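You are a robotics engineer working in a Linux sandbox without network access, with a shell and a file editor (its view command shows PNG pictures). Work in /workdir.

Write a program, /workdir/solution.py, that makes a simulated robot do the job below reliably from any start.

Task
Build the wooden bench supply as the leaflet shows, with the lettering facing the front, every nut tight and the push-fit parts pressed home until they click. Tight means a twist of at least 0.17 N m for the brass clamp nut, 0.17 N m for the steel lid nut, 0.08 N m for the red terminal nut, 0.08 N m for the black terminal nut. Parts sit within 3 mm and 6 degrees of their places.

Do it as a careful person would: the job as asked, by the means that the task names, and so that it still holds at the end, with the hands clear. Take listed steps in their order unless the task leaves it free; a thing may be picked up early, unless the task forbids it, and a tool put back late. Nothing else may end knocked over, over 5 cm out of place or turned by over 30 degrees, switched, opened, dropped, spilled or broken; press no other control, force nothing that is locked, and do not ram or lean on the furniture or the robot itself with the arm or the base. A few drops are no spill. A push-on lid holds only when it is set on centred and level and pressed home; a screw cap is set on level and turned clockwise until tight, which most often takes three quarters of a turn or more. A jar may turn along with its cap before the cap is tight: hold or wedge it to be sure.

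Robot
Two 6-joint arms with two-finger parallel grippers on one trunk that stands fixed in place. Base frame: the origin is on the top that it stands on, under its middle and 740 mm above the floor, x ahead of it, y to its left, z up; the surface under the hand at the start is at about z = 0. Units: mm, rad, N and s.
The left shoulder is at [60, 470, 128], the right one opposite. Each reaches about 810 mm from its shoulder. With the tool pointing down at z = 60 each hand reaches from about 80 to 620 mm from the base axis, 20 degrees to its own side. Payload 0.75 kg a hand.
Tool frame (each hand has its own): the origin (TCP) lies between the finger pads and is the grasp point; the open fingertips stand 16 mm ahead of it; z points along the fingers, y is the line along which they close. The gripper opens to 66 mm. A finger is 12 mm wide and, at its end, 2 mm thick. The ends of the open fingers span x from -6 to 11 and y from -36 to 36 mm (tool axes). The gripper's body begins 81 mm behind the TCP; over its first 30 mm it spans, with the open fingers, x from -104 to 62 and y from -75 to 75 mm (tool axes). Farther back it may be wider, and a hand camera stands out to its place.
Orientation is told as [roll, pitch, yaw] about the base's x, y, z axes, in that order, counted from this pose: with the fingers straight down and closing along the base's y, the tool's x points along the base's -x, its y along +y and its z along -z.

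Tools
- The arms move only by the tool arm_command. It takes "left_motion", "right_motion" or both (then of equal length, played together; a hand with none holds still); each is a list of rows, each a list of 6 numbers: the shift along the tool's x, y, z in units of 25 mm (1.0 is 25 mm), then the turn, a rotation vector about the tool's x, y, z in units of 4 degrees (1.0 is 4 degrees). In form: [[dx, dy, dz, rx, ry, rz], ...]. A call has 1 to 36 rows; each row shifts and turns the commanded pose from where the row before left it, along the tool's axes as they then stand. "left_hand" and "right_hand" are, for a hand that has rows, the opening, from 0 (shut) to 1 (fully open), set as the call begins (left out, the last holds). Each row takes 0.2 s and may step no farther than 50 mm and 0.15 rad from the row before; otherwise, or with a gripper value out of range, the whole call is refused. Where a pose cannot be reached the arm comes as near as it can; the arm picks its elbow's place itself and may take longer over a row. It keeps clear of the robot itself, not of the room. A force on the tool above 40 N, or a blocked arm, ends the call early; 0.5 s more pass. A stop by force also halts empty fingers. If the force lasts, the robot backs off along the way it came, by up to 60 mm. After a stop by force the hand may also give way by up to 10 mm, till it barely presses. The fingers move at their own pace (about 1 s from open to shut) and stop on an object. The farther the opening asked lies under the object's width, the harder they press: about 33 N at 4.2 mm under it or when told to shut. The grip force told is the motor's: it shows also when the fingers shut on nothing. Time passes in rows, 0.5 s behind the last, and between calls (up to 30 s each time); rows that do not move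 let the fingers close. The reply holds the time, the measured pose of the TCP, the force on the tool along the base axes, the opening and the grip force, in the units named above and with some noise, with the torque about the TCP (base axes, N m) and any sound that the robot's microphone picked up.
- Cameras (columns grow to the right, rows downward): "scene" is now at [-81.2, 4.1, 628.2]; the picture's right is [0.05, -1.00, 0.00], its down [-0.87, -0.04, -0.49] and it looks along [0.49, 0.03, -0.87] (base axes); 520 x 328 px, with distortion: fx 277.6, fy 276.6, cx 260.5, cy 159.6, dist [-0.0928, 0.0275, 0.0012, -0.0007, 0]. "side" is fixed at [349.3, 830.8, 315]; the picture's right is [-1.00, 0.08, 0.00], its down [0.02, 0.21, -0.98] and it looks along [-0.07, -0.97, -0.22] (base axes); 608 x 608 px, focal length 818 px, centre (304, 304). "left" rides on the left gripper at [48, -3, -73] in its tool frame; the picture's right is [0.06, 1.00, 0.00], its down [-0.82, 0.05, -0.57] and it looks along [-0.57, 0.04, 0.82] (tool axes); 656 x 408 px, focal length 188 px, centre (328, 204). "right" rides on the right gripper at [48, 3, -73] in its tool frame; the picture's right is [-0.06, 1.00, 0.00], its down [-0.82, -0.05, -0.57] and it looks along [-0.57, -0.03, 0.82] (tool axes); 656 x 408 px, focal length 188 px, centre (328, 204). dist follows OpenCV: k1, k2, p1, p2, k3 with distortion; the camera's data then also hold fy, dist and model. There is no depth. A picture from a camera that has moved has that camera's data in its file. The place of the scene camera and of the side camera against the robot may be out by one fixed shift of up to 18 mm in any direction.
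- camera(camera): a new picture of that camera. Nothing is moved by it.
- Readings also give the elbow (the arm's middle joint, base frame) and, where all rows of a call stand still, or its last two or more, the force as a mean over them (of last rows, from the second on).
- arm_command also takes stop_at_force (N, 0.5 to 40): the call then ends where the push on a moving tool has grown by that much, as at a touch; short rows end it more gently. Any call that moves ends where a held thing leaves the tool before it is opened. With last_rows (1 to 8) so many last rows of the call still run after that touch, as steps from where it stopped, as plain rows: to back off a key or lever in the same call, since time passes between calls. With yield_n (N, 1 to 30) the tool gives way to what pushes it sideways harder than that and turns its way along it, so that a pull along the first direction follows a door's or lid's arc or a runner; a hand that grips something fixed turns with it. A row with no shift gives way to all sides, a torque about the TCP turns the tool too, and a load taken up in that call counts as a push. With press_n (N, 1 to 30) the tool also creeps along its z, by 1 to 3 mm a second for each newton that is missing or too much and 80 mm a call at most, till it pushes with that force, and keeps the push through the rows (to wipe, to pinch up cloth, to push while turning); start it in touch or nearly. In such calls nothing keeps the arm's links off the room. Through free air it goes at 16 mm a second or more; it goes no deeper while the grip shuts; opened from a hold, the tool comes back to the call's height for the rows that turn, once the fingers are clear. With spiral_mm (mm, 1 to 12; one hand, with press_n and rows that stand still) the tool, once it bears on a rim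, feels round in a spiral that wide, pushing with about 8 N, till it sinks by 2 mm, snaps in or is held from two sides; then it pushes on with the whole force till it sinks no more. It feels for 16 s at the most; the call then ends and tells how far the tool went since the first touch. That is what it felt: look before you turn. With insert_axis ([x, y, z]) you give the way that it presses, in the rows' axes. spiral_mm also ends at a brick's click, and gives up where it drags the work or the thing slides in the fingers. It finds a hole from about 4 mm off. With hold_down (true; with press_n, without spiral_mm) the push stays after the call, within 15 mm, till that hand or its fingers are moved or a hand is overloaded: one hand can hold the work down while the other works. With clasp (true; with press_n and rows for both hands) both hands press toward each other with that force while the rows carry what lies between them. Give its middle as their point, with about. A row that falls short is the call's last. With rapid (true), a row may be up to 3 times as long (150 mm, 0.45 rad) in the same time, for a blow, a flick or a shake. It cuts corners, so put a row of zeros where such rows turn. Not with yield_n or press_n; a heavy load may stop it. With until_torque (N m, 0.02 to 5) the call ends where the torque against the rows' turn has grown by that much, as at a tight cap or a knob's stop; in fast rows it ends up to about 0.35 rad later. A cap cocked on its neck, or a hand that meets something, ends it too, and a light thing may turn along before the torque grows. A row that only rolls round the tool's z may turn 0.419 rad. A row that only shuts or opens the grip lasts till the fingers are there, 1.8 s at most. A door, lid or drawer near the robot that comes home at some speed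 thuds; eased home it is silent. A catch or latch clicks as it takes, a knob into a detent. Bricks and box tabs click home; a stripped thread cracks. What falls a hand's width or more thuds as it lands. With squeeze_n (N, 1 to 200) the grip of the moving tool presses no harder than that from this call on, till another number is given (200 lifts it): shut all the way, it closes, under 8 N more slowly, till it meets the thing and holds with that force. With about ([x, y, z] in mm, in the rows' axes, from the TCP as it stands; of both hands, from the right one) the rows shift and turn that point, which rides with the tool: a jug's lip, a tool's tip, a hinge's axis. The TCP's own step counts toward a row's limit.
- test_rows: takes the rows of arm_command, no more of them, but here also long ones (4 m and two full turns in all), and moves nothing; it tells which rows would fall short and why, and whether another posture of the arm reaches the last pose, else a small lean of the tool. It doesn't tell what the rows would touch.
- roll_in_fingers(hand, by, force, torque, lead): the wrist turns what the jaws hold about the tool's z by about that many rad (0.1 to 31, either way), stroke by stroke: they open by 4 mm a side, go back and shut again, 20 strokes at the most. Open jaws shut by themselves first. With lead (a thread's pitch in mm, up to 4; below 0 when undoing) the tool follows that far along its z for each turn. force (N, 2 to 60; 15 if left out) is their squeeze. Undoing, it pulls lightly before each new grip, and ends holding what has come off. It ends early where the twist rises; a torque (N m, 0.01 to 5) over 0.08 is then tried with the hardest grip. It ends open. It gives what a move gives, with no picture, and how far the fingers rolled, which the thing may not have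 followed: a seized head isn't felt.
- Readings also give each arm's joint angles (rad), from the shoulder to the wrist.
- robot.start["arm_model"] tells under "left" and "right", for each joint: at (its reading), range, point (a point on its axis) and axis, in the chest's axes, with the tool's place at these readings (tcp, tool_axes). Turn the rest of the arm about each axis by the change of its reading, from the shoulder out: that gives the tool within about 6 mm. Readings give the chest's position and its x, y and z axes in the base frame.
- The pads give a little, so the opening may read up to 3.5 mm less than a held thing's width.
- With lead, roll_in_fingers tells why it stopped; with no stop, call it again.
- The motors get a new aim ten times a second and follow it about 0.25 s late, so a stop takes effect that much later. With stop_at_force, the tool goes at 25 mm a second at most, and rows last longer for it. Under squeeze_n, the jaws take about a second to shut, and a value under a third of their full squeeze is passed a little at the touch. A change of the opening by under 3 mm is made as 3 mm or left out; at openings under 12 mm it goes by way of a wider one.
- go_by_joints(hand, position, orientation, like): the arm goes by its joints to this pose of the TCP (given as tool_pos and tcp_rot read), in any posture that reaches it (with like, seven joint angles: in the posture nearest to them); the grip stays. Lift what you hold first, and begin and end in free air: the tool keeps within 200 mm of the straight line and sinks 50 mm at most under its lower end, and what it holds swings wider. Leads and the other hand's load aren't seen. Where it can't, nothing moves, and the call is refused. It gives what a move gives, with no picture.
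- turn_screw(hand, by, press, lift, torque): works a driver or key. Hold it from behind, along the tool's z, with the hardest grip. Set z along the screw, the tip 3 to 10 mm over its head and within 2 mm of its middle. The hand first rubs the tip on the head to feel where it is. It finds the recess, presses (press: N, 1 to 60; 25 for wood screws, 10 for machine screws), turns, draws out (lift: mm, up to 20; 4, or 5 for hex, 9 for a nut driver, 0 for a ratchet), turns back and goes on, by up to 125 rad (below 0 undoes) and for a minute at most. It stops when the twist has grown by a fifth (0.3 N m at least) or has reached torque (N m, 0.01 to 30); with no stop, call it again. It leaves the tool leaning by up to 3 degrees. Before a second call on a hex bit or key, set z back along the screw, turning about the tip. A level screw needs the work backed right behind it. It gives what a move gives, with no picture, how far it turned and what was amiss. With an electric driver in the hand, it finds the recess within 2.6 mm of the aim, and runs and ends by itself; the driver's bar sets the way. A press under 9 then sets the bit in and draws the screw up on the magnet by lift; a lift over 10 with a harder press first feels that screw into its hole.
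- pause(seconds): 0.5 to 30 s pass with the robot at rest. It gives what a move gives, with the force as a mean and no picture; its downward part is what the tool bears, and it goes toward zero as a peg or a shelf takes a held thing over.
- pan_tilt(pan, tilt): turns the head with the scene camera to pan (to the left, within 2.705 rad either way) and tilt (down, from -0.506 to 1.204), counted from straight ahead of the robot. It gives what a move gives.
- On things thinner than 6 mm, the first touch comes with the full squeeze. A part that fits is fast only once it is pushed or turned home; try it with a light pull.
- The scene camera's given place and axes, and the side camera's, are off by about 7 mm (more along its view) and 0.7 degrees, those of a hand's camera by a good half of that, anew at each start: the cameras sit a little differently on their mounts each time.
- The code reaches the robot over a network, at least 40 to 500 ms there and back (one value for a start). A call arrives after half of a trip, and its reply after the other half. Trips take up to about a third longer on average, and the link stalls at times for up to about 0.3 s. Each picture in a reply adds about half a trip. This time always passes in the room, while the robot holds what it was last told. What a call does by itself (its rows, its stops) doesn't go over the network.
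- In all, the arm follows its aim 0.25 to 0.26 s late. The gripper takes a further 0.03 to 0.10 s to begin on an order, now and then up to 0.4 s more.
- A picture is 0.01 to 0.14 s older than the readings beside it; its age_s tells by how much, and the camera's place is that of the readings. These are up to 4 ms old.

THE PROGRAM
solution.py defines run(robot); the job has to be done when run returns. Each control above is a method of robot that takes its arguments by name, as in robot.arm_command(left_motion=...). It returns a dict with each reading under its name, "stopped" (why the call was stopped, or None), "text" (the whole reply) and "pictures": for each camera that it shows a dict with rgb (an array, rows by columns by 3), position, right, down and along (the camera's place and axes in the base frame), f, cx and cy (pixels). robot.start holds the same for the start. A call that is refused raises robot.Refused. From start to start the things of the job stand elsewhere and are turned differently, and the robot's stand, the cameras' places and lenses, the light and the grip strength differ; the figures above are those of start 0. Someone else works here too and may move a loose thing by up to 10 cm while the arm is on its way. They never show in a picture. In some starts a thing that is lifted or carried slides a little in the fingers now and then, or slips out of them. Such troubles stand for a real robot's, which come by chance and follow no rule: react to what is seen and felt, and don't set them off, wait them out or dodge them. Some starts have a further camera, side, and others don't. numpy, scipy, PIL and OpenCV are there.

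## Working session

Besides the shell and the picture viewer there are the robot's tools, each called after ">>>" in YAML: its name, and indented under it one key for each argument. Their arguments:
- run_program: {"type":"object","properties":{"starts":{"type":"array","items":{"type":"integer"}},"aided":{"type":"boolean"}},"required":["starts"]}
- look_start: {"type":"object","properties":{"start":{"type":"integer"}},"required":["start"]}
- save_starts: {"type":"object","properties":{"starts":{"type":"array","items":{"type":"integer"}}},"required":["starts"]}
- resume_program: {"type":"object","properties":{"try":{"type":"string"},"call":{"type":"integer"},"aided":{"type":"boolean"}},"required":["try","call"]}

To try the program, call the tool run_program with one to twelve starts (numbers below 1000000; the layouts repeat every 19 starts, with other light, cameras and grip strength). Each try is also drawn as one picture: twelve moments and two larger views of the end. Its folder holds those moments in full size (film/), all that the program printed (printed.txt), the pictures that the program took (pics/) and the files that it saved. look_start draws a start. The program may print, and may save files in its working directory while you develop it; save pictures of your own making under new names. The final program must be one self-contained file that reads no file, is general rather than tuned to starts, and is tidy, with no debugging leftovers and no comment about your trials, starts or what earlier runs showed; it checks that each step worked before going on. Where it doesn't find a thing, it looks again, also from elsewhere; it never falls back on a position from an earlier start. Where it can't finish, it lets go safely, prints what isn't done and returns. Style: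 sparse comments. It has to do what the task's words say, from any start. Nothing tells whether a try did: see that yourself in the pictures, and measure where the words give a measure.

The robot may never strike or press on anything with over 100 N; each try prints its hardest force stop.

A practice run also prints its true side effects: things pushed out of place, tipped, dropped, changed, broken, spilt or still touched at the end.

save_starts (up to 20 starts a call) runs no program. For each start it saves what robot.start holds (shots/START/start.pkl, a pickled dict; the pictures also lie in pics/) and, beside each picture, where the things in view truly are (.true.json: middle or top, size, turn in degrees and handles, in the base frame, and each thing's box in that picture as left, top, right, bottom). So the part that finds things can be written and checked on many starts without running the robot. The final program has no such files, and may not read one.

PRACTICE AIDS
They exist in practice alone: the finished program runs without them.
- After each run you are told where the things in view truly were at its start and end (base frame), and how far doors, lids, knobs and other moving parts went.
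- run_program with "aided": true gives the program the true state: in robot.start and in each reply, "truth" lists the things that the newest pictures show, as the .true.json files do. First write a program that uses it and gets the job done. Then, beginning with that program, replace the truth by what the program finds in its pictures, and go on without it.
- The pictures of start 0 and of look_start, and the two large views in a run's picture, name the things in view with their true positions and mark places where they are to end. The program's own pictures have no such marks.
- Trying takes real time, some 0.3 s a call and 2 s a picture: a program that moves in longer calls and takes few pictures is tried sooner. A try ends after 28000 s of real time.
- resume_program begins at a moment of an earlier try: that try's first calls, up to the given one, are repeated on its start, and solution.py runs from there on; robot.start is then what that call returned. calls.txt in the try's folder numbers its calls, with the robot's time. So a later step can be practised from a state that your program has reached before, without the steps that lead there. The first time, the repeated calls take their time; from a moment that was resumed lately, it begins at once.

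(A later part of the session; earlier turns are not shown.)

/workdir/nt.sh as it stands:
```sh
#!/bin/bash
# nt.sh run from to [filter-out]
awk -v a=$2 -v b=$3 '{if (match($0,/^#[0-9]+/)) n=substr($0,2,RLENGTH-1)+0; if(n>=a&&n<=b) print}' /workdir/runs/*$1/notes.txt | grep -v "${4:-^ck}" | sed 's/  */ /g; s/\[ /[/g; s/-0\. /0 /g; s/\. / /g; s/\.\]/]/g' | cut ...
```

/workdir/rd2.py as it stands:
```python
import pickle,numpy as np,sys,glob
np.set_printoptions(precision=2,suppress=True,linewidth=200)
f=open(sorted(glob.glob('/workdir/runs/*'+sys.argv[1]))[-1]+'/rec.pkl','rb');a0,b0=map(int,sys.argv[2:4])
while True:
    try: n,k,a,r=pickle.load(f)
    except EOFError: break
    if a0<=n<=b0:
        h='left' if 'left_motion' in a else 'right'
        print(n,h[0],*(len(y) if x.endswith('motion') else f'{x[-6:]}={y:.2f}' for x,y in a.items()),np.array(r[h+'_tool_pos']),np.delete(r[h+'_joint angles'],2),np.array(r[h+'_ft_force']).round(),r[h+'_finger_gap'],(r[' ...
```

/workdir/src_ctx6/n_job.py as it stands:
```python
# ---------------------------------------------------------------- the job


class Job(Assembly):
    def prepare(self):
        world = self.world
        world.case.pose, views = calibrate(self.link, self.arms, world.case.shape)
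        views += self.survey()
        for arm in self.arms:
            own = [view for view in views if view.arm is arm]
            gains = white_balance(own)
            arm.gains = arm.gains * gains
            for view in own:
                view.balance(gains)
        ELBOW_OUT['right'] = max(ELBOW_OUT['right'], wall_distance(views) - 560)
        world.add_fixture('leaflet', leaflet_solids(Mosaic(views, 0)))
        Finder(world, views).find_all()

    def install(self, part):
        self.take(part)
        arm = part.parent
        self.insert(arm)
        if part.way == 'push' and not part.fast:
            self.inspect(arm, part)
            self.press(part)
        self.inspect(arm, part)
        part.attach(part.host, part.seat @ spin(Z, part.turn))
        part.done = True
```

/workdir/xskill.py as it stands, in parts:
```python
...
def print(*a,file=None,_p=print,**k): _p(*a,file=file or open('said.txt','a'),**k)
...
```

```bash
cd /workdir && for s in 96 89; do ./nt.sh 037_start$s 100 160 | tail -12;  grep -h "clasped\|pull\|rock" runs/037_start$s/notes.txt | sed 's/  */ /g' | cut -c1-190; done; python3 rd2.py 037_start96 128 142 | cut -c1-150; python3 - <<'E'
import cv2,glob,numpy as np
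ims=[]
for s in (96,89):
    fs=sorted(glob.glob(f'/workdir/runs/037_start{s}/pics/*_left.png'))[-1:]+sorted(glob.glob(f'/workdir/runs/037_start{s}/pics/*_right.png'))[-2:]
    print(fs)
    ims.append(np.hstack([cv2.resize(cv2.imread(f)[120:370,200:450],(400,400),interpolation=cv2.INTER_CUBIC) for f in fs]))
cv2.imwrite('/workdir/v/a.png',np.vstack(ims))
E
```

```text
#103 measure board True 0.67 [1 0.2 0.9 0.9 -0.3 0 ]
#114 hold 0.71 [1.2 -0.2 0.6 0.3 -0.5 -0.1] 14.8
#114 fetch board left True lean 2 [0 -0.2 -0.1 0.3 -1 -0.1]
#116 hold 0.66 [0 0 0 0.2 -0.1 0 ] 14.8
#127 clasped moved [0 0 0 0 0 0] giver [0 0 0] F [-3 0 0] T [16 9 5] 1.4 14.8 ('20.5', 50, 48)
#129 pull moved [1.4 0.1 -0.7 -0.1 0.3 0.1] giver [-1.3 -1.1 0 ] F [-3 1 5] T [15 -14 1] 1.3 14.8 ('20.5', 50, 48)
#131 pull moved [2.1 0.6 -1.9 -0.2 0.7 0.1] giver [-1.9 -2 0.8] F [-6 3 8] T [16 -16 8] 1.4 14.8 ('20.5', 50, 49)
#133 rock moved [3.5 4 -4.2 7.4 0.4 -0.1] giver [-3.6 -3 1.3] F [2 -1 4] T [-29 -18 10] 1.4 14.9 ('19.7', 53, 52)
#136 rock moved [4.5 0.4 -5.6 -12 0.8 -0.9] giver [-5.1 -4.6 3 ] F [-1 2 6] T [40 -12 -7] 3.2 14.9 ('21.0', 50, 49)
#139 rock moved [5.7 7.6 -9.3 15.4 0.8 -0.3] giver [-6.1 -6.4 3.9] F [4 -1 4] T [-45 -5 12] 2.0 15.1 ('19.7', 56, 55)
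#127 clasped moved [0. 0. 0. 0. 0. 0.] giver [0. 0. 0.] F [-3. 0. 0.] T [16. 9. 5.] 1.4 14.8 ('20.5', 50, 48)
#129 pull moved [ 1.4 0.1 -0.7 -0.1 0.3 0.1] giver [-1.3 -1.1 0. ] F [-3. 1. 5.] T [ 15. -14. 1.] 1.3 14.8 ('20.5', 50, 48)
#131 pull moved [ 2.1 0.6 -1.9 -0.2 0.7 0.1] giver [-1.9 -2. 0.8] F [-6. 3. 8.] T [ 16. -16. 8.] 1.4 14.8 ('20.5', 50, 49)
#133 rock moved [ 3.5 4. -4.2 7.4 0.4 -0.1] giver [-3.6 -3. 1.3] F [ 2. -1. 4.] T [-29. -18. 10.] 1.4 14.9 ('19.7', 53, 52)
#136 rock moved [ 4.5 0.4 -5.6 -12. 0.8 -0.9] giver [-5.1 -4.6 3. ] F [-1. 2. 6.] T [ 40. -12. -7.] 3.2 14.9 ('21.0', 50, 49)
#139 rock moved [ 5.7 7.6 -9.3 15.4 0.8 -0.3] giver [-6.1 -6.4 3.9] F [ 4. -1. 4.] T [-45. -5. 12.] 2.0 15.1 ('19.7', 56, 55)
#123 clasped moved [0 0 0 0 0 0] giver [0 0 0] F [2 5 -4] T [0 -15 -11] 1.4 15.1 ('33.7', 53, 50)
#125 pull moved [-1.2 0.7 -1.9 -0.4 0 -0.2] giver [-2.4 -1.2 0.2] F [-1 -3 3] T [11 -6 -15] 1.4 15.1 ('32.8', 53, 50)
#127 pull moved [-2.1 1.3 -3.7 -0.6 -0.1 0 ] giver [-4.1 -2 0.6] F [-1 -2 4] T [13 -8 -10] 1.4 15.1 ('32.8', 53, 50)
#129 rock moved [-1.8 3.1 -3 7 -0.1 0.3] giver [-3.7 -1.9 0.6] F [-2 -5 4] T [-34 -5 -5] 2.0 15.1 ('33.0', 50, 48)
#132 rock moved [-2.9 -1.2 -8.3 -12.3 -0.2 0.1] giver [-6.8 -4.2 2 ] F [0 7 3] T [34 -1 -2] 2.8 15.1 ('32.6', 53, 50)
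#135 rock moved [-2.9 5.5 -9.2 15.1 0 0.6] giver [-7.3 -4.9 2.7] F [-4 -3 7] T [-37 3 6] 3.4 15.1 ('33.7', 50, 47)
#138 rock moved [-2 -3 -15 -20.1 -0.3 -0.1] giver [-9.4 -6.6 5.4] F [0 6 6] T [45 -1 0] 3.9 15.4 ('32.9', 56, 53)
#141 rock moved [-2.8 6 -15.2 19 -0.1 0.3] giver [-9.8 -6.7 5.4] F [-5 -4 11] T [-33 -5 6] 3.9 15.1 ('33.0', 51, 48)
#144 rock moved [-2.7 -1.9 -19.2 -20.5 -0.3 -0.1] giver [-11 -7.9 6.6] F [-2 7 8] T [36 -2 -5] 3.4 15.1 ('33.0', 54, 51)
#147 rock moved [-2.8 6.6 -19.2 19 0 0.3] giver [-10.1 -7.2 6.6] F [-4 -3 12] T [-30 0 2] 3.1 15.1 ('34.0', 51, 49)
#150 rock moved [-3 -1.9 -23.2 -20.4 -0.2 -0.2] giver [-12 -8.6 7.4] F [-1 5 7] T [28 2 -8] 2.8 15.1 ('33.0', 53, 50)
#153 rock moved [-3.3 6.9 -23.3 18.8 -0.2 0.2] giver [-11 -8 7.2] F [-5 -3 12] T [-21 1 0] 2.5 15.1 ('33.0', 52, 49)
#123 clasped moved [0. 0. 0. 0. 0. 0.] giver [0. 0. 0.] F [ 2. 5. -4.] T [ -0. -15. -11.] 1.4 15.1 ('33.7', 53, 50)
#125 pull moved [-1.2 0.7 -1.9 -0.4 0. -0.2] giver [-2.4 -1.2 0.2] F [-1. -3. 3.] T [ 11. -6. -15.] 1.4 15.1 ('32.8', 53, 50)
#127 pull moved [-2.1 1.3 -3.7 -0.6 -0.1 -0. ] giver [-4.1 -2. 0.6] F [-1. -2. 4.] T [ 13. -8. -10.] 1.4 15.1 ('32.8', 53, 50)
#129 rock moved [-1.8 3.1 -3. 7. -0.1 0.3] giver [-3.7 -1.9 0.6] F [-2. -5. 4.] T [-34. -5. -5.] 2.0 15.1 ('33.0', 50, 48)
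#132 rock moved [ -2.9 -1.2 -8.3 -12.3 -0.2 0.1] giver [-6.8 -4.2 2. ] F [0. 7. 3.] T [34. -1. -2.] 2.8 15.1 ('32.6', 53, 50)
#135 rock moved [-2.9 5.5 -9.2 15.1 -0. 0.6] giver [-7.3 -4.9 2.7] F [-4. -3. 7.] T [-37. 3. 6.] 3.4 15.1 ('33.7', 50, 47)
#138 rock moved [ -2. -3. -15. -20.1 -0.3 -0.1] giver [-9.4 -6.6 5.4] F [-0. 6. 6.] T [45. -1. 0.] 3.9 15.4 ('32.9', 56, 53)
#141 rock moved [ -2.8 6. -15.2 19. -0.1 0.3] giver [-9.8 -6.7 5.4] F [-5. -4. 11.] T [-33. -5. 6.] 3.9 15.1 ('33.0', 51, 48)
#144 rock moved [ -2.7 -1.9 -19.2 -20.5 -0.3 -0.1] giver [-11. -7.9 6.6] F [-2. 7. 8.] T [36. -2. -5.] 3.4 15.1 ('33.0', 54, 51)
#147 rock moved [ -2.8 6.6 -19.2 19. 0. 0.3] giver [-10.1 -7.2 6.6] F [-4. -3. 12.] T [-30. 0. 2.] 3.1 15.1 ('34.0', 51, 49)
#150 rock moved [ -3. -1.9 -23.2 -20.4 -0.2 -0.2] giver [-12. -8.6 7.4] F [-1. 5. 7.] T [28. 2. -8.] 2.8 15.1 ('33.0', 53, 50)
#153 rock moved [ -3.3 6.9 -23.3 18.8 -0.2 0.2] giver [-11. -8. 7.2] F [-5. -3. 12.] T [-21. 1. 0.] 2.5 15.1 ('33.0', 52, 49)
129 r 3 [237.7 -14.4 237.8] [ 1.02 -0.01  1.81  0.77  0.66 -0.07] [ 2.  5. -1.] 1.3 
131 r 4 [236.8 -15.4 238.6] [ 1.02 -0.01  1.81  0.77  0.67 -0.07] [ 3. 10. -1.] 1.4 
133 r 4 [232.7 -14.9 243.1] [ 1.09 -0.02  1.75  0.47  0.69  0.22] [-1.  2. -4.] 1.4 
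136 r 8 [235.7 -20.4 236.6] [ 0.94 -0.    1.89  1.17  0.75 -0.48] [-2.  6. -1.] 3.2 
139 r 11 [227.8 -16.8 248.4] [ 1.16 -0.01  1.68  0.21  0.79  0.47] [-2.  0. -6.] 2.0 
142 r 11 [242.6 -30.7 242.7] [ 0.86  0.01  1.94  1.39  0.87 -0.7 ] [1. 2. 2.] 0.0 stopped in row 11 (right hand)
['/workdir/runs/037_start96/pics/140_left.png', '/workdir/runs/037_start96/pics/163_right.png', '/workdir/runs/037_start96/pics/166_right.png']
['/workdir/runs/037_start89/pics/140_left.png', '/workdir/runs/037_start89/pics/178_right.png', '/workdir/runs/037_start89/pics/181_right.png']
```

View /workdir/v/a.png

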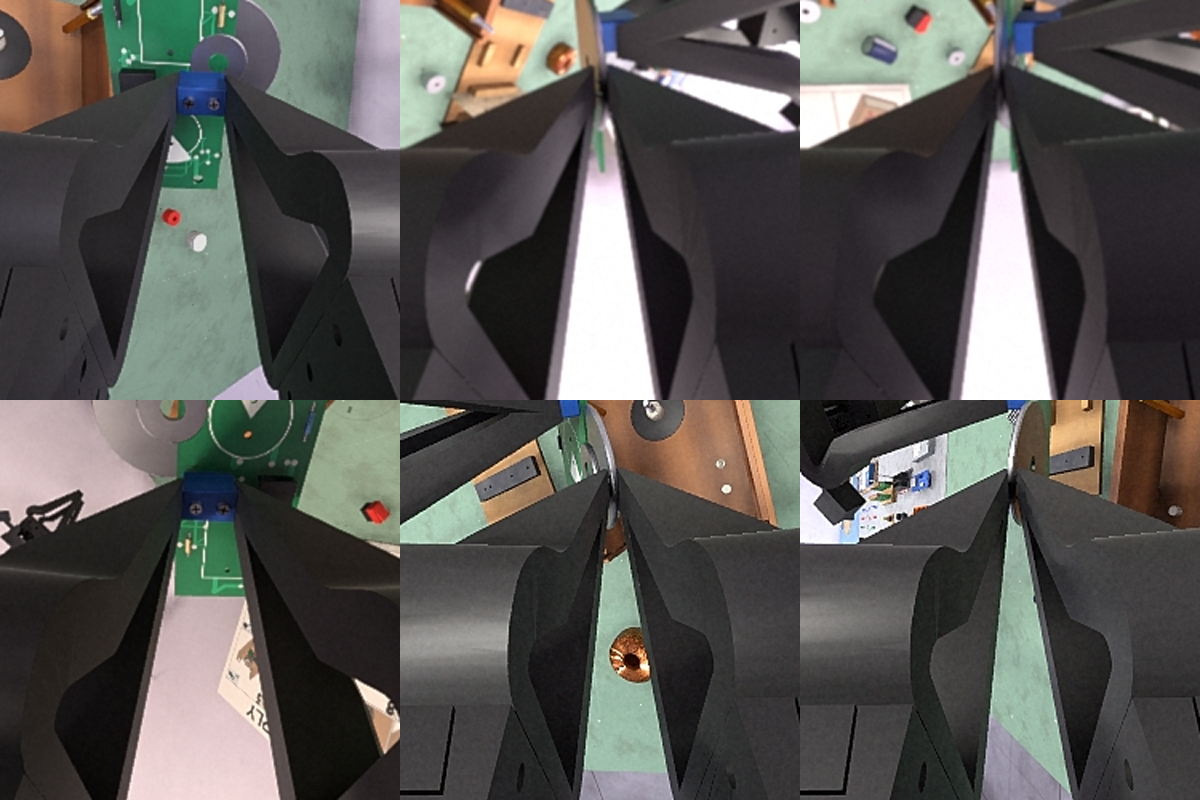

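```bash
cd /workdir && ls && wc -l src/*.py && cat build.py && cat e9.py && cat xskill.py
```

```text
__pycache__
an1.py
an2.py
an3.py
ba0.py
build.py
cal.py
cal0.py
cols.py
cols2.py
dall.sh
data.py
det.py
dev.py
e1.py
e10.py
e2.py
e3.py
e4.py
e5.py
e6.py
e7.py
e8.py
e9.py
ed.py
fing0.py
fing1.py
fitall.py
fitcase.py
fitcase2.py
geo.py
jl.py
lint.py
m_old.txt
mont.py
nt.sh
off.py
pall.sh
pics
plan_all.py
plot.py
rd.py
rd2.py
rec.py
res.sh
runs
shots
show.py
solution.py
src
src_ctx5
src_ctx6
src_ctx7
src_ctx8
src_ctx9
src_old
start0
t.py
tools_truth.py
tq.py
tq2.py
tq3.py
tq4.py
up.py
v
xdev.py
xlib.py
xskill.py
    82 src/a_base.py
    87 src/b_kin.py
   110 src/c_shape.py
   196 src/d_view.py
   147 src/e_models.py
   146 src/f_find.py
   237 src/g_arm.py
   113 src/h_calib.py
   147 src/i_kit.py
   120 src/j_world.py
   116 src/j_zfind.py
   270 src/k_plan.py
   326 src/l_hands.py
   229 src/m_seat.py
   110 src/n_job.py
  2436 total
import glob,sys
def source(upto='z'):
    return '\n\n'.join(open(f).read() for f in sorted(glob.glob('/workdir/src/*.py')) if f.split('/')[-1][0]<=upto)
if __name__=='__main__':
    open('/workdir/solution.py','w').write('\n\n'.join([source()]+[open(f).read() for f in sys.argv[1:]]))
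SKIP=()
def run(robot):
    t0=time.time();job=begin(robot);LIMIT[0]=t0+5400
    for k,p in enumerate(job.world.parts):
        if not p.done and k not in SKIP:
            LIMIT[0]=min(time.time()+1200,t0+5400)
            try: job.install(p)
            except Exception as e:
                say(N(),p.name,type(e).__name__,'' if isinstance(e,(Trouble,Overtime)) else traceback.format_exc()[-400:]);return
    job.finish();say('built %.0f s'%(time.time()-t0))
import traceback
def safe(f,*a,**k):
    try: return f(*a,**k)
    except Overtime: raise
    except Exception: note('HOOK',traceback.format_exc()[-300:])
def hook(cls,name,after,before=lambda *a,**k:None):
    f=getattr(cls,name)
    def g(*a,**k):
        b=safe(before,*a,**k);r=f(*a,**k);safe(after,r,b,*a,**k);return r
    setattr(cls,name,g)
JOB=[None]
def N(): return '#%d'%JOB[0].link.robot.n
def perr(p): return g6(np.eye(4),inv(p.seated)@p.pose)
def keep(name,V,**more):
    os.makedirs('k',exist_ok=True);W=JOB[0].world
    pickle.dump(dict(views=[pack(v,name) for v in V],poses=[None if t.local is None else t.pose for t in W.things],held=[isinstance(t.parent,Arm) for t in W.things],truth=JOB[0].link.robot.truth,**more),open(f'k/{JOB[0].link.robot.n:04d}_{name.replace(" ","_")}.pkl','wb'))
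def _m(ok,P0,job,p,V,*a,**k):
    s=Finder(job.world,V).judge(p,p.pose)[0];shot(f'{p.name} pick {s:.2f} {N()}',V,[(p.shape,p.pose)]);note(N(),f' measure {p.name} {ok} {s:.2f}',g6(P0,p.pose));keep('measure '+p.name,V,before=P0)
hook(Hands,'measure',_m,lambda job,p,*a,**k:p.pose)
def _t(F,P0,job,p,V,*a,**k): shot(p.name+' host %.2f '%F.score+N(),V,[(p.shape,p.pose)]);note(N(),f'   track {p.name} {F.score:.2f} n{F.count:.0f}',g6(P0,p.pose))
hook(Hands,'track',_t,lambda job,p,*a,**k:p.pose)
def _h(F,L,job,arm,v,**k): p=arm.held;shot(p.name+' held %.2f '%F.score+N(),[v],[(p.shape,v.tool@p.local)]);note(N(),f'   hold {F.score:.2f}',g6(L,p.local),arm.get('finger_gap'));keep('hold '+p.name,[v],before=L,local=p.local)
hook(Hands,'check_hold',_h,lambda job,arm,v,**k:arm.held.local)
def _c(e,n,arm,*a,**k):
    if arm.held: note(N(),f'  close_in({arm.link.robot.n-n})',perr(arm.held) if hasattr(arm.held,'seat') else '')
hook(Arm,'close_in',_c,lambda arm,*a,**k:arm.link.robot.n)
hook(Arm,'dip',lambda r,b,arm,mm,*a,**k:(mm>0.5 or not k) and note(N(),'     dip %.1f'%mm,*a,perr(arm.held)[:3] if arm.held else arm.pose[:3,3],arm.get('ft_force').round(),extra(arm.link.reply)))
hook(Assembly,'observe',lambda r,b,job,arm,*a,**k:note('     seen',perr(arm.held),verdict(job,arm.held)))
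hook(Assembly,'present',lambda r,b,job,arm,*a,**k:note(N(),'presented',perr(arm.held),verdict(job,arm.held)))
hook(Arm,'roll',lambda r,b,arm,to,*a,**k:arm.held and note(N(),'     roll %.2f lag %.3f tw %.2f'%(arm.rolled,SIDE[arm.hand]*arm.aim[5]-arm.rolled,arm.twist),perr(arm.held)[:3],arm.get('ft_force').round(),arm.get('finger_gap'),extra(arm.link.reply)[:70]))
def truths(p): return [t for t in JOB[0].link.robot.truth if t['name']==NAMES.get(p.name)]
hook(Assembly,'nut_height',lambda r,b,job,arm,p:note(N(),'   nut at %.1f'%r,[t['foot_top_z'] for t in truths(p)]))
def _i(F,b,job,p,V): shot(p.name+' inspect %.2f '%F.score+N(),V,[(p.shape,p.pose)]);note(N(),'  inspect %.2f'%F.score,perr(p),verdict(job,p))
hook(Assembly,'inspect',_i,lambda job,p,V:keep('inspect '+p.name,V))
def _f(r,b,job,p,arm,g,*a): note(N(),'fetch',p.name,arm.hand,r,'lean %.0f'%tilt_of(arm.pose[:3,2],-Z),g6(inv(g.pose),p.local) if r else '')
hook(Hands,'fetch',_f)
for _n in('put_down','hand_over','find','find_case','press','lower'): hook(Job,_n,lambda r,b,job,*a,_n=_n,**k:note(N(),_n,'done'))
def _s(r,b,arm,*a,**k):
    e=extra(arm.link.reply)
    if e and 'torque grew' not in e and not e.startswith(('right joints','left joints')): note(N(),'      !',e[:200])
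hook(Arm,'send',_s)
hook(Assembly,'present',lambda *a:None,lambda job,arm:save(job,'held%d'%job.world.parts.index(arm.held)))
import collections
STAT=collections.Counter()
for _c,_n in((Job,'put_down'),(Job,'find'),(Job,'press'),(Job,'find_case'),(Job,'stroke'),(Job,'fetch')): hook(_c,_n,lambda *a,**k:None,lambda *a,_n=_n,**k:STAT.update([_n]))
hook(Arm,'close_in',lambda r,b,arm,T,*a,**k:a[1:2]==(3.0,) and STAT.update(['probe']))
def verdict(job,p):
    "true misfit of a part, in the case's frame"
    r=job.link.robot;c=[t for t in r.truth if t['name']==NAMES['case']];U=truths(p)
    if not c or not U: return ''
    C=tpose(c[0]);S=inv(job.world.case.pose)@p.seated;k=apply(S,p.shape.corners);m=(k.min(0)+k.max(0))/2
    t=min(U,key=lambda t:norm(apply(inv(C),t['centre'])-m));d=apply(inv(C),t['centre'])-m
    return 'true %.0f %.0f %.0f yaw %s tilt %s'%(*d,'-' if p.turns is ANY_TURN else round(wrap(t['yaw']-c[0]['yaw'])),t['tilt'])+(' h%.0f'%np.diff(t['foot_top_z'])[0])*int(p.thin)
def _d(r,t0,job,p):
    line=' '.join([N(),p.name,'snap'*p.fast,verdict(job,p),'%.0fs'%(time.time()-t0),*(f'{k}{v}' for k,v in STAT.items() if v>1 or k not in('fetch','probe'))]);STAT.clear()
    print(line,file=open('sum.txt','a'));note('==',line);save(job,'done%d'%job.world.parts.index(p))
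hook(Job,'install',_d,lambda job,p:time.time())
_fit=Job.fit_part
def _fp(job,p,a):
    try: return _fit(job,p,a)
    except Trouble as e: note(N(),'TROUBLE',e);print(N(),p.name,'TROUBLE',e,file=open('sum.txt','a'));raise
Job.fit_part=_fp
import sys
def print(*a,file=None,_p=print,**k): _p(*a,file=file or open('said.txt','a'),**k)
def say(*a): sys.stdout.write(' '.join(map(str,a))+'\n')
def begin(robot):
    if os.path.exists('/workdir/resume.txt'):
        JOB[0]=restore(robot,open('/workdir/resume.txt').read().strip());return JOB[0]
    job=JOB[0]=Job(Spy(robot));job.prepare();print('missing',[p.name for p in job.world.parts if p.local is None],ELBOW_OUT);save(job,'prep');return job
```

```bash
cd /workdir && cat src/n_job.py
```

```text
# ---------------------------------------------------------------- the job

ATTEMPTS = 7


class Job(Assembly):
    def prepare(self):
        world = self.world
        world.case.pose, views = calibrate(self.link, self.arms, world.case.shape)
        world.case_start = world.case.pose
        views += self.survey()
        for arm in self.arms:
            own = [view for view in views if view.arm is arm]
            gains = white_balance(own)
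            arm.gains = arm.gains * gains
            for view in own:
                view.balance(gains)
        ELBOW_OUT['right'] = max(ELBOW_OUT['right'], wall_distance(views) - 560)
        world.add_fixture('leaflet', leaflet_solids(Mosaic(views, 0)))
        Finder(world, views).find_all()

    def fit_part(self, part, afresh):
        """Takes a part from wherever it is to its seat and fixes it there; afresh, it is first drawn out of that seat."""
        if part.local is None:
            self.find(part)
        resumed = part.engaged and not isinstance(part.parent, Arm) and (part.way == 'screw' or not afresh)
        if resumed:
            part.turn = min(part.turns, key=lambda turn: abs(wrap(heading((inv(part.host.pose) @ part.pose)[:3, 0]) - turn)))
            if part.way == 'push':
                return self.secure(part)
        plan = resumed and self.planner.direct(part)[1]
        if plan:
            arm, grip = plan
            self.inspect(part, self.approach(arm, part, grip))
            self.pick(arm, part, grip)
        else:
            if not any(arm.held for arm in self.arms):
                self.slide_case()
            arm = self.take(part)
            self.present(arm)
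            self.engage(arm)
        if part.way == 'push':
            self.push(arm, part, lambda: part.height, 24)
            if not part.fast:
                self.observe(arm)
            if not part.entered:
                raise Trouble(f'the {part.name} stood beside its place')
        else:
            self.lower(arm)
        if part.way == 'screw':
            return self.screw(arm, part)
        self.park(self.other(arm))
        self.let_go(arm)
        if not (part.fast or part.way == 'set' and not part.thin and self.seen_home(arm, part, 1.8, 2.4)):
            self.secure(part)

    def back_off(self):
        """Leaves in its seat whatever has got there, and lifts the hands clear."""
        for arm in self.arms:
            with contextlib.suppress(Trouble):
                if arm.held is self.world.case:
                    self.release(arm)
                elif arm.held and (arm.held.entered or arm.held.engaged and arm.held.way == 'screw'):
                    self.let_go(arm)
                elif not arm.parked:
                    arm.relax()
                    if not arm.held:
                        arm.grip(arm.gap + 8)
                    arm.lift(np.clip(200 - arm.pose[2, 3], 0, 45))

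    def install(self, part):
        """Fits a part, and tries again from whatever state a mishap leaves."""
        for attempt in range(ATTEMPTS):
            try:
                if attempt % 3 == 2 and isinstance(part.parent, Arm):
                    self.stow(part.parent)
                self.fit_part(part, attempt % 3 == 0)
                break
            except Trouble as trouble:
                print(f'While fitting the {part.name}: {trouble}.')
                self.back_off()
            if part.fast:
                break
        else:
            raise Trouble(f'the {part.name} could not be fitted')
        part.attach(part.host, part.seat @ spin(Z, part.turn))
        part.done, self.link.awaited = True, None

    def finish(self):
        """Lays down what the hands still hold and takes them clear."""
        self.back_off()
        for arm in self.arms:
            with contextlib.suppress(Trouble):
                if arm.held:
                    self.stow(arm)
                self.park(arm)
        left = [part.name for part in self.world.parts if not part.done]
        print('Not done: ' + ', '.join(left) + '.' if left else 'The bench supply is built.')


def run(robot):
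    job = Job(robot)
    try:
        job.prepare()
        for part in job.world.parts:
            job.install(part)
    except Trouble as trouble:
        print(f'Stopped: {trouble}.')
    finally:
        job.finish()
```

```bash
cd /workdir && cp -r src src_ctx10 && cat src/l_hands.py
```

```text
# ---------------------------------------------------------------- handling parts

SURVEY = [(150, 60, 0), (300, 60, 0), (430, 60, 0), (430, 220, 0), (430, 380, 0), (290, 380, 0), (290, 220, 0),
          (150, 220, 0), (200, 330, 90), (160, 160, 150)]
BESIDE = [(-40, 45), (-40, -45), (-55, 0), (-25, 70), (-25, -70), (55, 0)]
WIDE = [(0, 105), (0, -105), (40, 90), (40, -90)]
SLIDES = [(0, 3, 0), (0, 7, 0), (0, -4, 0), (4, 0, 0), (-4, 0, 0), (0, 1, 10), (0, 1, -10), (0, 2, 22), (0, 2, -22)]


class Hands:
    """Looking at parts, taking them and letting them go."""

    def __init__(self, robot):
        self.link, self.world = Link(robot), World()
        self.arms = [Arm(self.link, hand) for hand in SIDE]
        self.planner = Planner(self.world, self.arms)

    def other(self, arm):
        return self.arms[1 - self.arms.index(arm)]

    def go(self, arm, goal):
        if not arm.move(*self.world.route(arm, goal, self.other(arm).bulk)):
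            raise Trouble(f'the {arm.hand} arm was stopped on its way')

    def park(self, arm):
        if not arm.parked:
            self.go(arm, home(arm.hand))

    def views_from(self, arm, places):
        """Views from high over some (x, y, yaw)."""
        views = []
        self.park(self.other(arm))
        arm.grip(66)
        for x, y, yaw in places:
            T = within_reach(arm.hand, tool((x, y, 165), yaw, -10))
            if slack(arm.hand, T) > 0 and self.world.room(arm, T, self.world.placed()) > MARGIN:
                self.go(arm, T)
                views.append(arm.look())
        return views

    def survey(self):
        return [view for arm in self.arms for s in [SIDE[arm.hand]]
                for view in self.views_from(arm, [(x, -s * y, s * yaw) for x, y, yaw in SURVEY])]

    def views_around(self, point):
        """Views by the nearer free hand of the surroundings of a point."""
        arm = min((arm for arm in self.arms if not arm.held), key=lambda arm: norm(point - shoulder(arm.hand)))
        places = np.array([(-60, 70), (-60, -70), (50, -70), (50, 70), (0, 0)]) + point[:2]
        return self.views_from(arm, [(x, y, 0) for x, y in np.clip(places, (130, -400), (440, 400))])

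    def find(self, part):
        """Looks for a part near where it was last, then all over the table."""
        if part.last_seen is not None:
            point = apply(part.last_seen, part.shape.middle)
            Finder(self.world, self.views_around(point), square(point, 190)).find(part)
        if part.local is None:
            finder = Finder(self.world, self.survey())
            finder.find(part)
            if part.local is None:
                for other in self.world.alike(part):
                    if other.parent is None:
                        other.lose()
                finder.find_all()
        if part.local is None:
            raise Trouble(f'the {part.name} was not found')

    def find_case(self):
        case, work = self.world.case, self.world.work()
        views = self.views_around(case.middle)
        yaws = heading(case.pose[:3, 0]) + np.arange(-48, 49, 6)
        guesses = [T for _, T in Mosaic(views, 40, square(case.middle, 240), 3.0).search(work, np.eye(4), yaws, 4)]
        prior = belief((20, 20, 1.5), (0.5, 0.5, 15))
        fit = max((Fit(work, views, T, prior, (), (16, 10, 6, 3, 2), spacing=4) for T in [case.pose, *guesses]), key=lambda f: f.score)
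        if fit.score > 0.22:
            case.pose = fit.pose

    def look_beside(self, arm, T, rise):
        """Views from beside a working pose; from farther out if the hand holds something large."""
        views, obstacles = [], self.world.placed()
        places, count = (WIDE, 2) if arm.held and arm.held.shape.radius > 100 else (BESIDE, 1)
        flat = lean(T[:3, 2], -Z) @ T[:3, :3]
        for more, aside in itertools.product((15, 45, 80), places):
            eye = frame(T[:3, 3] + flat[:, :2] @ aside + Z * (rise + more), T)
            if len(views) < count and slack(arm.hand, eye) > 0 and self.world.room(arm, eye, obstacles) > MARGIN:
                self.go(arm, eye)
                views.append(arm.look())
        return views

    def look_down(self, arm, T, rise):
        self.go(arm, within_reach(arm.hand, raised(T, rise)))
        return arm.look()

    def fit(self, thing, views, prior, anchor, guess=None, spans=(8, 4, 2)):
        others = self.world.near(apply(anchor, thing.shape.middle), thing.shape.radius + 80, thing)
        return Fit(thing.shape, views, anchor if guess is None else guess, prior, others, spans, anchor)

    def measure(self, part, views):
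        """Refines the poses of a loose part and its neighbours; tells whether it is still there."""
        finder = Finder(self.world, views)
        for neighbour in self.world.loose(part, 35.0):
            score, T = finder.judge(neighbour, neighbour.pose)
            if score > FOUND:
                neighbour.pose = T
        score, T = finder.polish(part, *finder.judge(part, part.pose))
        if score > 0.8 * FOUND:
            part.pose = T
        return score > 0.8 * FOUND

    def track(self, host, views, mm=3.0, search=True):
        """Moves the case, with all that is on it, to where the views show it, and above all one of its members."""
        case, work = self.world.case, self.world.work()
        others = self.world.near(case.middle, 200, case, *self.world.members[0])
        level = shift(*case.pose[:2, 3]) @ spin(Z, heading(case.pose[:3, 0]))
        fit = Fit(work, views, case.pose, belief((mm, mm, 1.5), (0.5, 0.5, mm / 1.5)), others, (6, 3, 2), level, 3.5)
        pivot = shift(*views[-1].tool[:3, 3])
        for reach, turn in ((7, 7), (16, 14), (28, 22)):
            if fit.score > 0.3 or not search:
                break
            guesses = [shift(*rot(Z * k * np.pi / 3) @ X * reach) @ level for k in range(6)]
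            guesses += [pivot @ spin(Z, turn * k) @ inv(pivot) @ level for k in SIDES]
            prior = belief((20, 20, 1.5), (0.5, 0.5, 15))
            fit = max(fit, *(Fit(work, views, g, prior, others, (16, 10, 6, 3, 2), spacing=4) for g in guesses), key=lambda f: f.score)
        if fit.score > 0.2 and fit.count > 60:
            case.pose = fit.pose
        elif search:
            self.find_case()
            raise Trouble('the case was not seen where it had been')
        if host is not case:
            case.pose = self.fit(host, views, belief(0.8, 0.4), host.pose, spans=(3, 2)).pose @ inv(host.local)
        return fit

    def clear_height(self, arm, part, T):
        """How far above a working pose the open hand is clear of everything."""
        top, obstacles = part.top - apply(T, (0, 0, 16.5))[2], self.world.placed()
        return next((h for h in top + np.arange(20, 80, 10) if self.world.room(arm, raised(T, h), obstacles) > 7), top + 80)

    def approach(self, arm, part, grip):
        """Brings the open hand over a grip and returns the views on the way."""
        self.park(self.other(arm))
        arm.grip(66)
        T = part.pose @ grip.pose
        rise = self.clear_height(arm, part, T)
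        return self.look_beside(arm, T, rise) + [self.look_down(arm, T, rise)]

    def fetch(self, part, arm, grip, leeway):
        """Lifts a loose part; tells whether it lay as it should for this grip, within some leeway in the grip's cost."""
        cost = self.planner.pick_cost(part, grip)
        if not self.measure(part, self.approach(arm, part, grip)):
            part.lose()
            return False
        if self.planner.pick_cost(part, grip) > cost + leeway or reach_cost(arm.hand, part.pose @ grip.pose) == np.inf:
            return False
        self.pick(arm, part, grip)
        arm.lift(25 + part.engaged * (part.entry - part.height), 5.0)
        self.check_hold(arm, arm.look())
        return True

    def pick(self, arm, part, grip):
        part.last_seen, T = part.pose, part.pose @ grip.pose
        arm.grip(grip.opening)
        arm.line(raised(T, max(part.top - apply(T, (0, 0, 16.5))[2] + 5, 9)), 6.0)
        arm.line(raised(T, 8), 4.0)
        arm.close_in(T, within=0.6, tries=7)
        if apply(T, (0, 0, 16.5))[2] < 1.2:
            arm.dip(1.5, 1.5)
        self.clasp(arm, part, grip)

    def clasp(self, arm, part, grip):
        """Shuts the fingers, which centre the part between them."""
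        gap = arm.grip(0)
        if not max(grip.width - 4.5, 0.5) < gap < grip.width + 2.5:
            arm.grip(grip.opening)
            raise Trouble(f'the {part.name} did not come between the fingers')
        arm.held, arm.width, arm.hold = part, grip.width, grip
        part.attach(arm)
        point = apply(part.local, grip.point)
        squared = frame(point * (1, 0, 1), lean(part.local[:3, :3] @ grip.pose[:3, 1], Y))
        part.local = squared @ shift(*-point) @ part.local

    def check_hold(self, arm, view, pushed=False):
        """Refines how a part lies in the fingers, where it may have slid; a panel seen edge on does not show that."""
        part, T, edge_on = arm.held, view.tool @ arm.held.local, arm.held.thin and view.arm is arm
        tilt = 1.0 if part.way == 'screw' else 2.5
        spreads = ((0.05, 0.25, 0.05), (0.6, 0.05, 0.6)) if edge_on else ((1.5, 0.25, 1.0 + pushed), (0.6, tilt, 0.6))
        prior = belief(*spreads, view.tool, apply(view.tool, (0, 0, 12)) - T[:3, 3])
        others = self.world.near(T[:3, 3], part.shape.radius + 80)
        fit, still = (Fit(part.shape, [view], T, prior * k, others) for k in (1, 400))
        slides = [view.tool @ shift(x, 0, 12 + z) @ spin(Y, turn) @ shift(z=-12) @ part.local for x, z, turn in SLIDES if not edge_on]
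        slid = max([fit, *(Fit(part.shape, [view], guess, prior, others) for guess in slides)], key=lambda f: f.score)
        trust = 1 if fit.score > 1.15 * still.score + 0.04 else min(fit.score / 0.45, 1) ** 2
        if slid.score > 1.15 * max(fit.score, still.score) + 0.04:
            fit, trust = slid, 1
        part.local = nudge(part.local, trust * gap6(part.local, inv(view.tool) @ fit.pose))
        if part.name == 'capacitor':
            part.local = part.local @ spin(Z, stripe_turn(view, view.tool @ part.local))
        view.hide([(fingers(view.gap), view.tool), (part.shape, view.tool @ part.local)])
        return fit

    def release(self, arm, parent=None, spare=9):
        part = arm.held
        arm.relax()
        part.attach(parent)
        arm.held = None
        arm.grip(arm.width + spare)

    def put_down(self, arm, Q):
        part = arm.held
        self.check_hold(arm, self.look_down(arm, Q @ inv(part.local), 30))
        T = Q @ inv(part.local)
        arm.line(raised(T, 10), 4.0)
        arm.close_in(T, apply(part.local, part.shape.middle), 2.0, 1.5, 3)
        arm.dip(5, 2)
        if arm.pose[2, 3] > T[2, 3] + 12:
            raise Trouble(f'the {part.name} did not get down to the table')
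        self.release(arm)
        part.pose = part.nearest_rest(part.pose) if part.rests else Q
        arm.lift(30)

    def stow(self, arm):
        plan = self.planner.resting(arm)
        if not plan:
            raise Trouble(f'no place was found for the {arm.held.name}')
        self.park(self.other(arm))
        self.put_down(arm, *plan)

    def meet(self, giver, part, taken, H):
        """Brings a carried part to pose H and grips it there with the other hand too."""
        taker = self.other(giver)
        self.go(giver, H @ inv(part.local))
        self.check_hold(giver, giver.look())
        taker.grip(taken.opening)
        self.go(taker, backed(part.pose @ taken.pose, 50))
        P, held = part.pose, part.local
        others = [(fingers(round(giver.gap)), giver.pose)] + [(giver.held.shape, giver.held.pose)] * (giver.held is not part)
        for back in (20, 0):
            view = taker.look()
            fit = max((Fit(part.shape, [view], shift(*d) @ P, belief(3, 1.5), others, anchor=P)
                       for d in 4 * np.array([0 * X, X, -X, Y, -Y, Z, -Z])), key=lambda f: f.score)
            P = fit.pose
            taker.line(backed(P @ taken.pose, back), 4.0)
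        taker.settle(P @ taken.pose)
        part.pose = P
        try:
            self.clasp(taker, part, taken)
        except Trouble:
            part.local = held
            taker.line(backed(taker.pose, 50), 6.0)
            raise
        return taker

    def hand_over(self, giver, given, taken, H):
        taker = self.meet(giver, giver.held, taken, H)
        giver.held = None
        giver.relax()
        giver.grip(given.opening)
        giver.line(backed(giver.pose, 50), 6.0)
        self.park(giver)
        self.check_hold(taker, taker.look())

    def unwedge(self, disc, board, leeway):
        """Pulls the disc out of the board's edge, with one hand on each."""
        plan = self.planner.parting(disc, board)
        if not plan:
            raise Trouble('the disc is wedged in the board')
        giver, grip, taken, H = plan
        if self.fetch(board, giver, grip, leeway):
            disc.attach(giver, board.local @ inv(board.last_seen) @ disc.pose)
            self.rock_out(self.meet(giver, disc, taken, H))

    def rock_out(self, arm):
        start = arm.pose
        for k in range(1, 9):
            arm.line(backed(start, 5 * k - 12) @ spin(X, 8 * (-1) ** k) @ shift(z=-12), 3.0, free=False)

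    def take(self, part):
        """Gets a part into a hand with a grip that can seat it, by way of the other hand or the table if need be."""
        planner = self.planner
        if not planner.finals(part, 1):
            raise Trouble(f'the seat of the {part.name} is out of reach')
        for leeway in range(2, 32, 3):
            for arm in sorted(self.arms, key=lambda arm: arm.held is part):
                if arm.held is part and arm.hold in seat_grips(part):
                    return arm
                passing = arm.held is part and planner.handover(part, [(0, arm, arm.hold)])[1]
                if passing:
                    self.hand_over(*passing)
                    return self.other(arm)
                if arm.held:
                    self.stow(arm)
            if part.local is None:
                self.find(part)
            blockers = self.world.covers(part)
            direct = not blockers and planner.direct(part)[1]
            passing = not blockers and not direct and part.low and planner.handover(part)[1]
            if direct or passing:
                self.fetch(part, *(direct or passing[:2]), leeway)
            elif self.world.wedged(part):
                self.unwedge(part, self.world.part('board'), leeway)
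            else:
                self.rearrange(part, blockers, leeway)
        raise Trouble(f'the {part.name} could not be taken')

    def rearrange(self, part, blockers, leeway):
        """Lays a part down anew, or else what is in its way."""
        moved, plan = part, not blockers and part.rests and self.planner.closer(part)[1]
        for blocker in blockers or self.world.loose(part, 40.0):
            if not plan and blocker.rests:
                moved, plan = blocker, self.planner.aside(blocker)[1]
        if not plan:
            part.lose()
            raise Trouble(f'no grip was found for the {part.name}')
        if self.fetch(moved, *plan[:2], leeway):
            self.put_down(plan[0], plan[2])

    def slide_case(self):
        """Draws the case closer if its nuts would be out of easy reach."""
        case, plan = self.world.case, self.planner.case_move()
        if plan:
            arm, grip, goal = plan
            self.track(case, self.approach(arm, case, grip))
            self.pick(arm, case, grip)
            arm.line(goal @ inv(case.local), 3.0, free=False)
            self.release(arm)
            arm.lift(50)
            arm.grip(66)
            self.track(case, [arm.look()], 5.0)
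```

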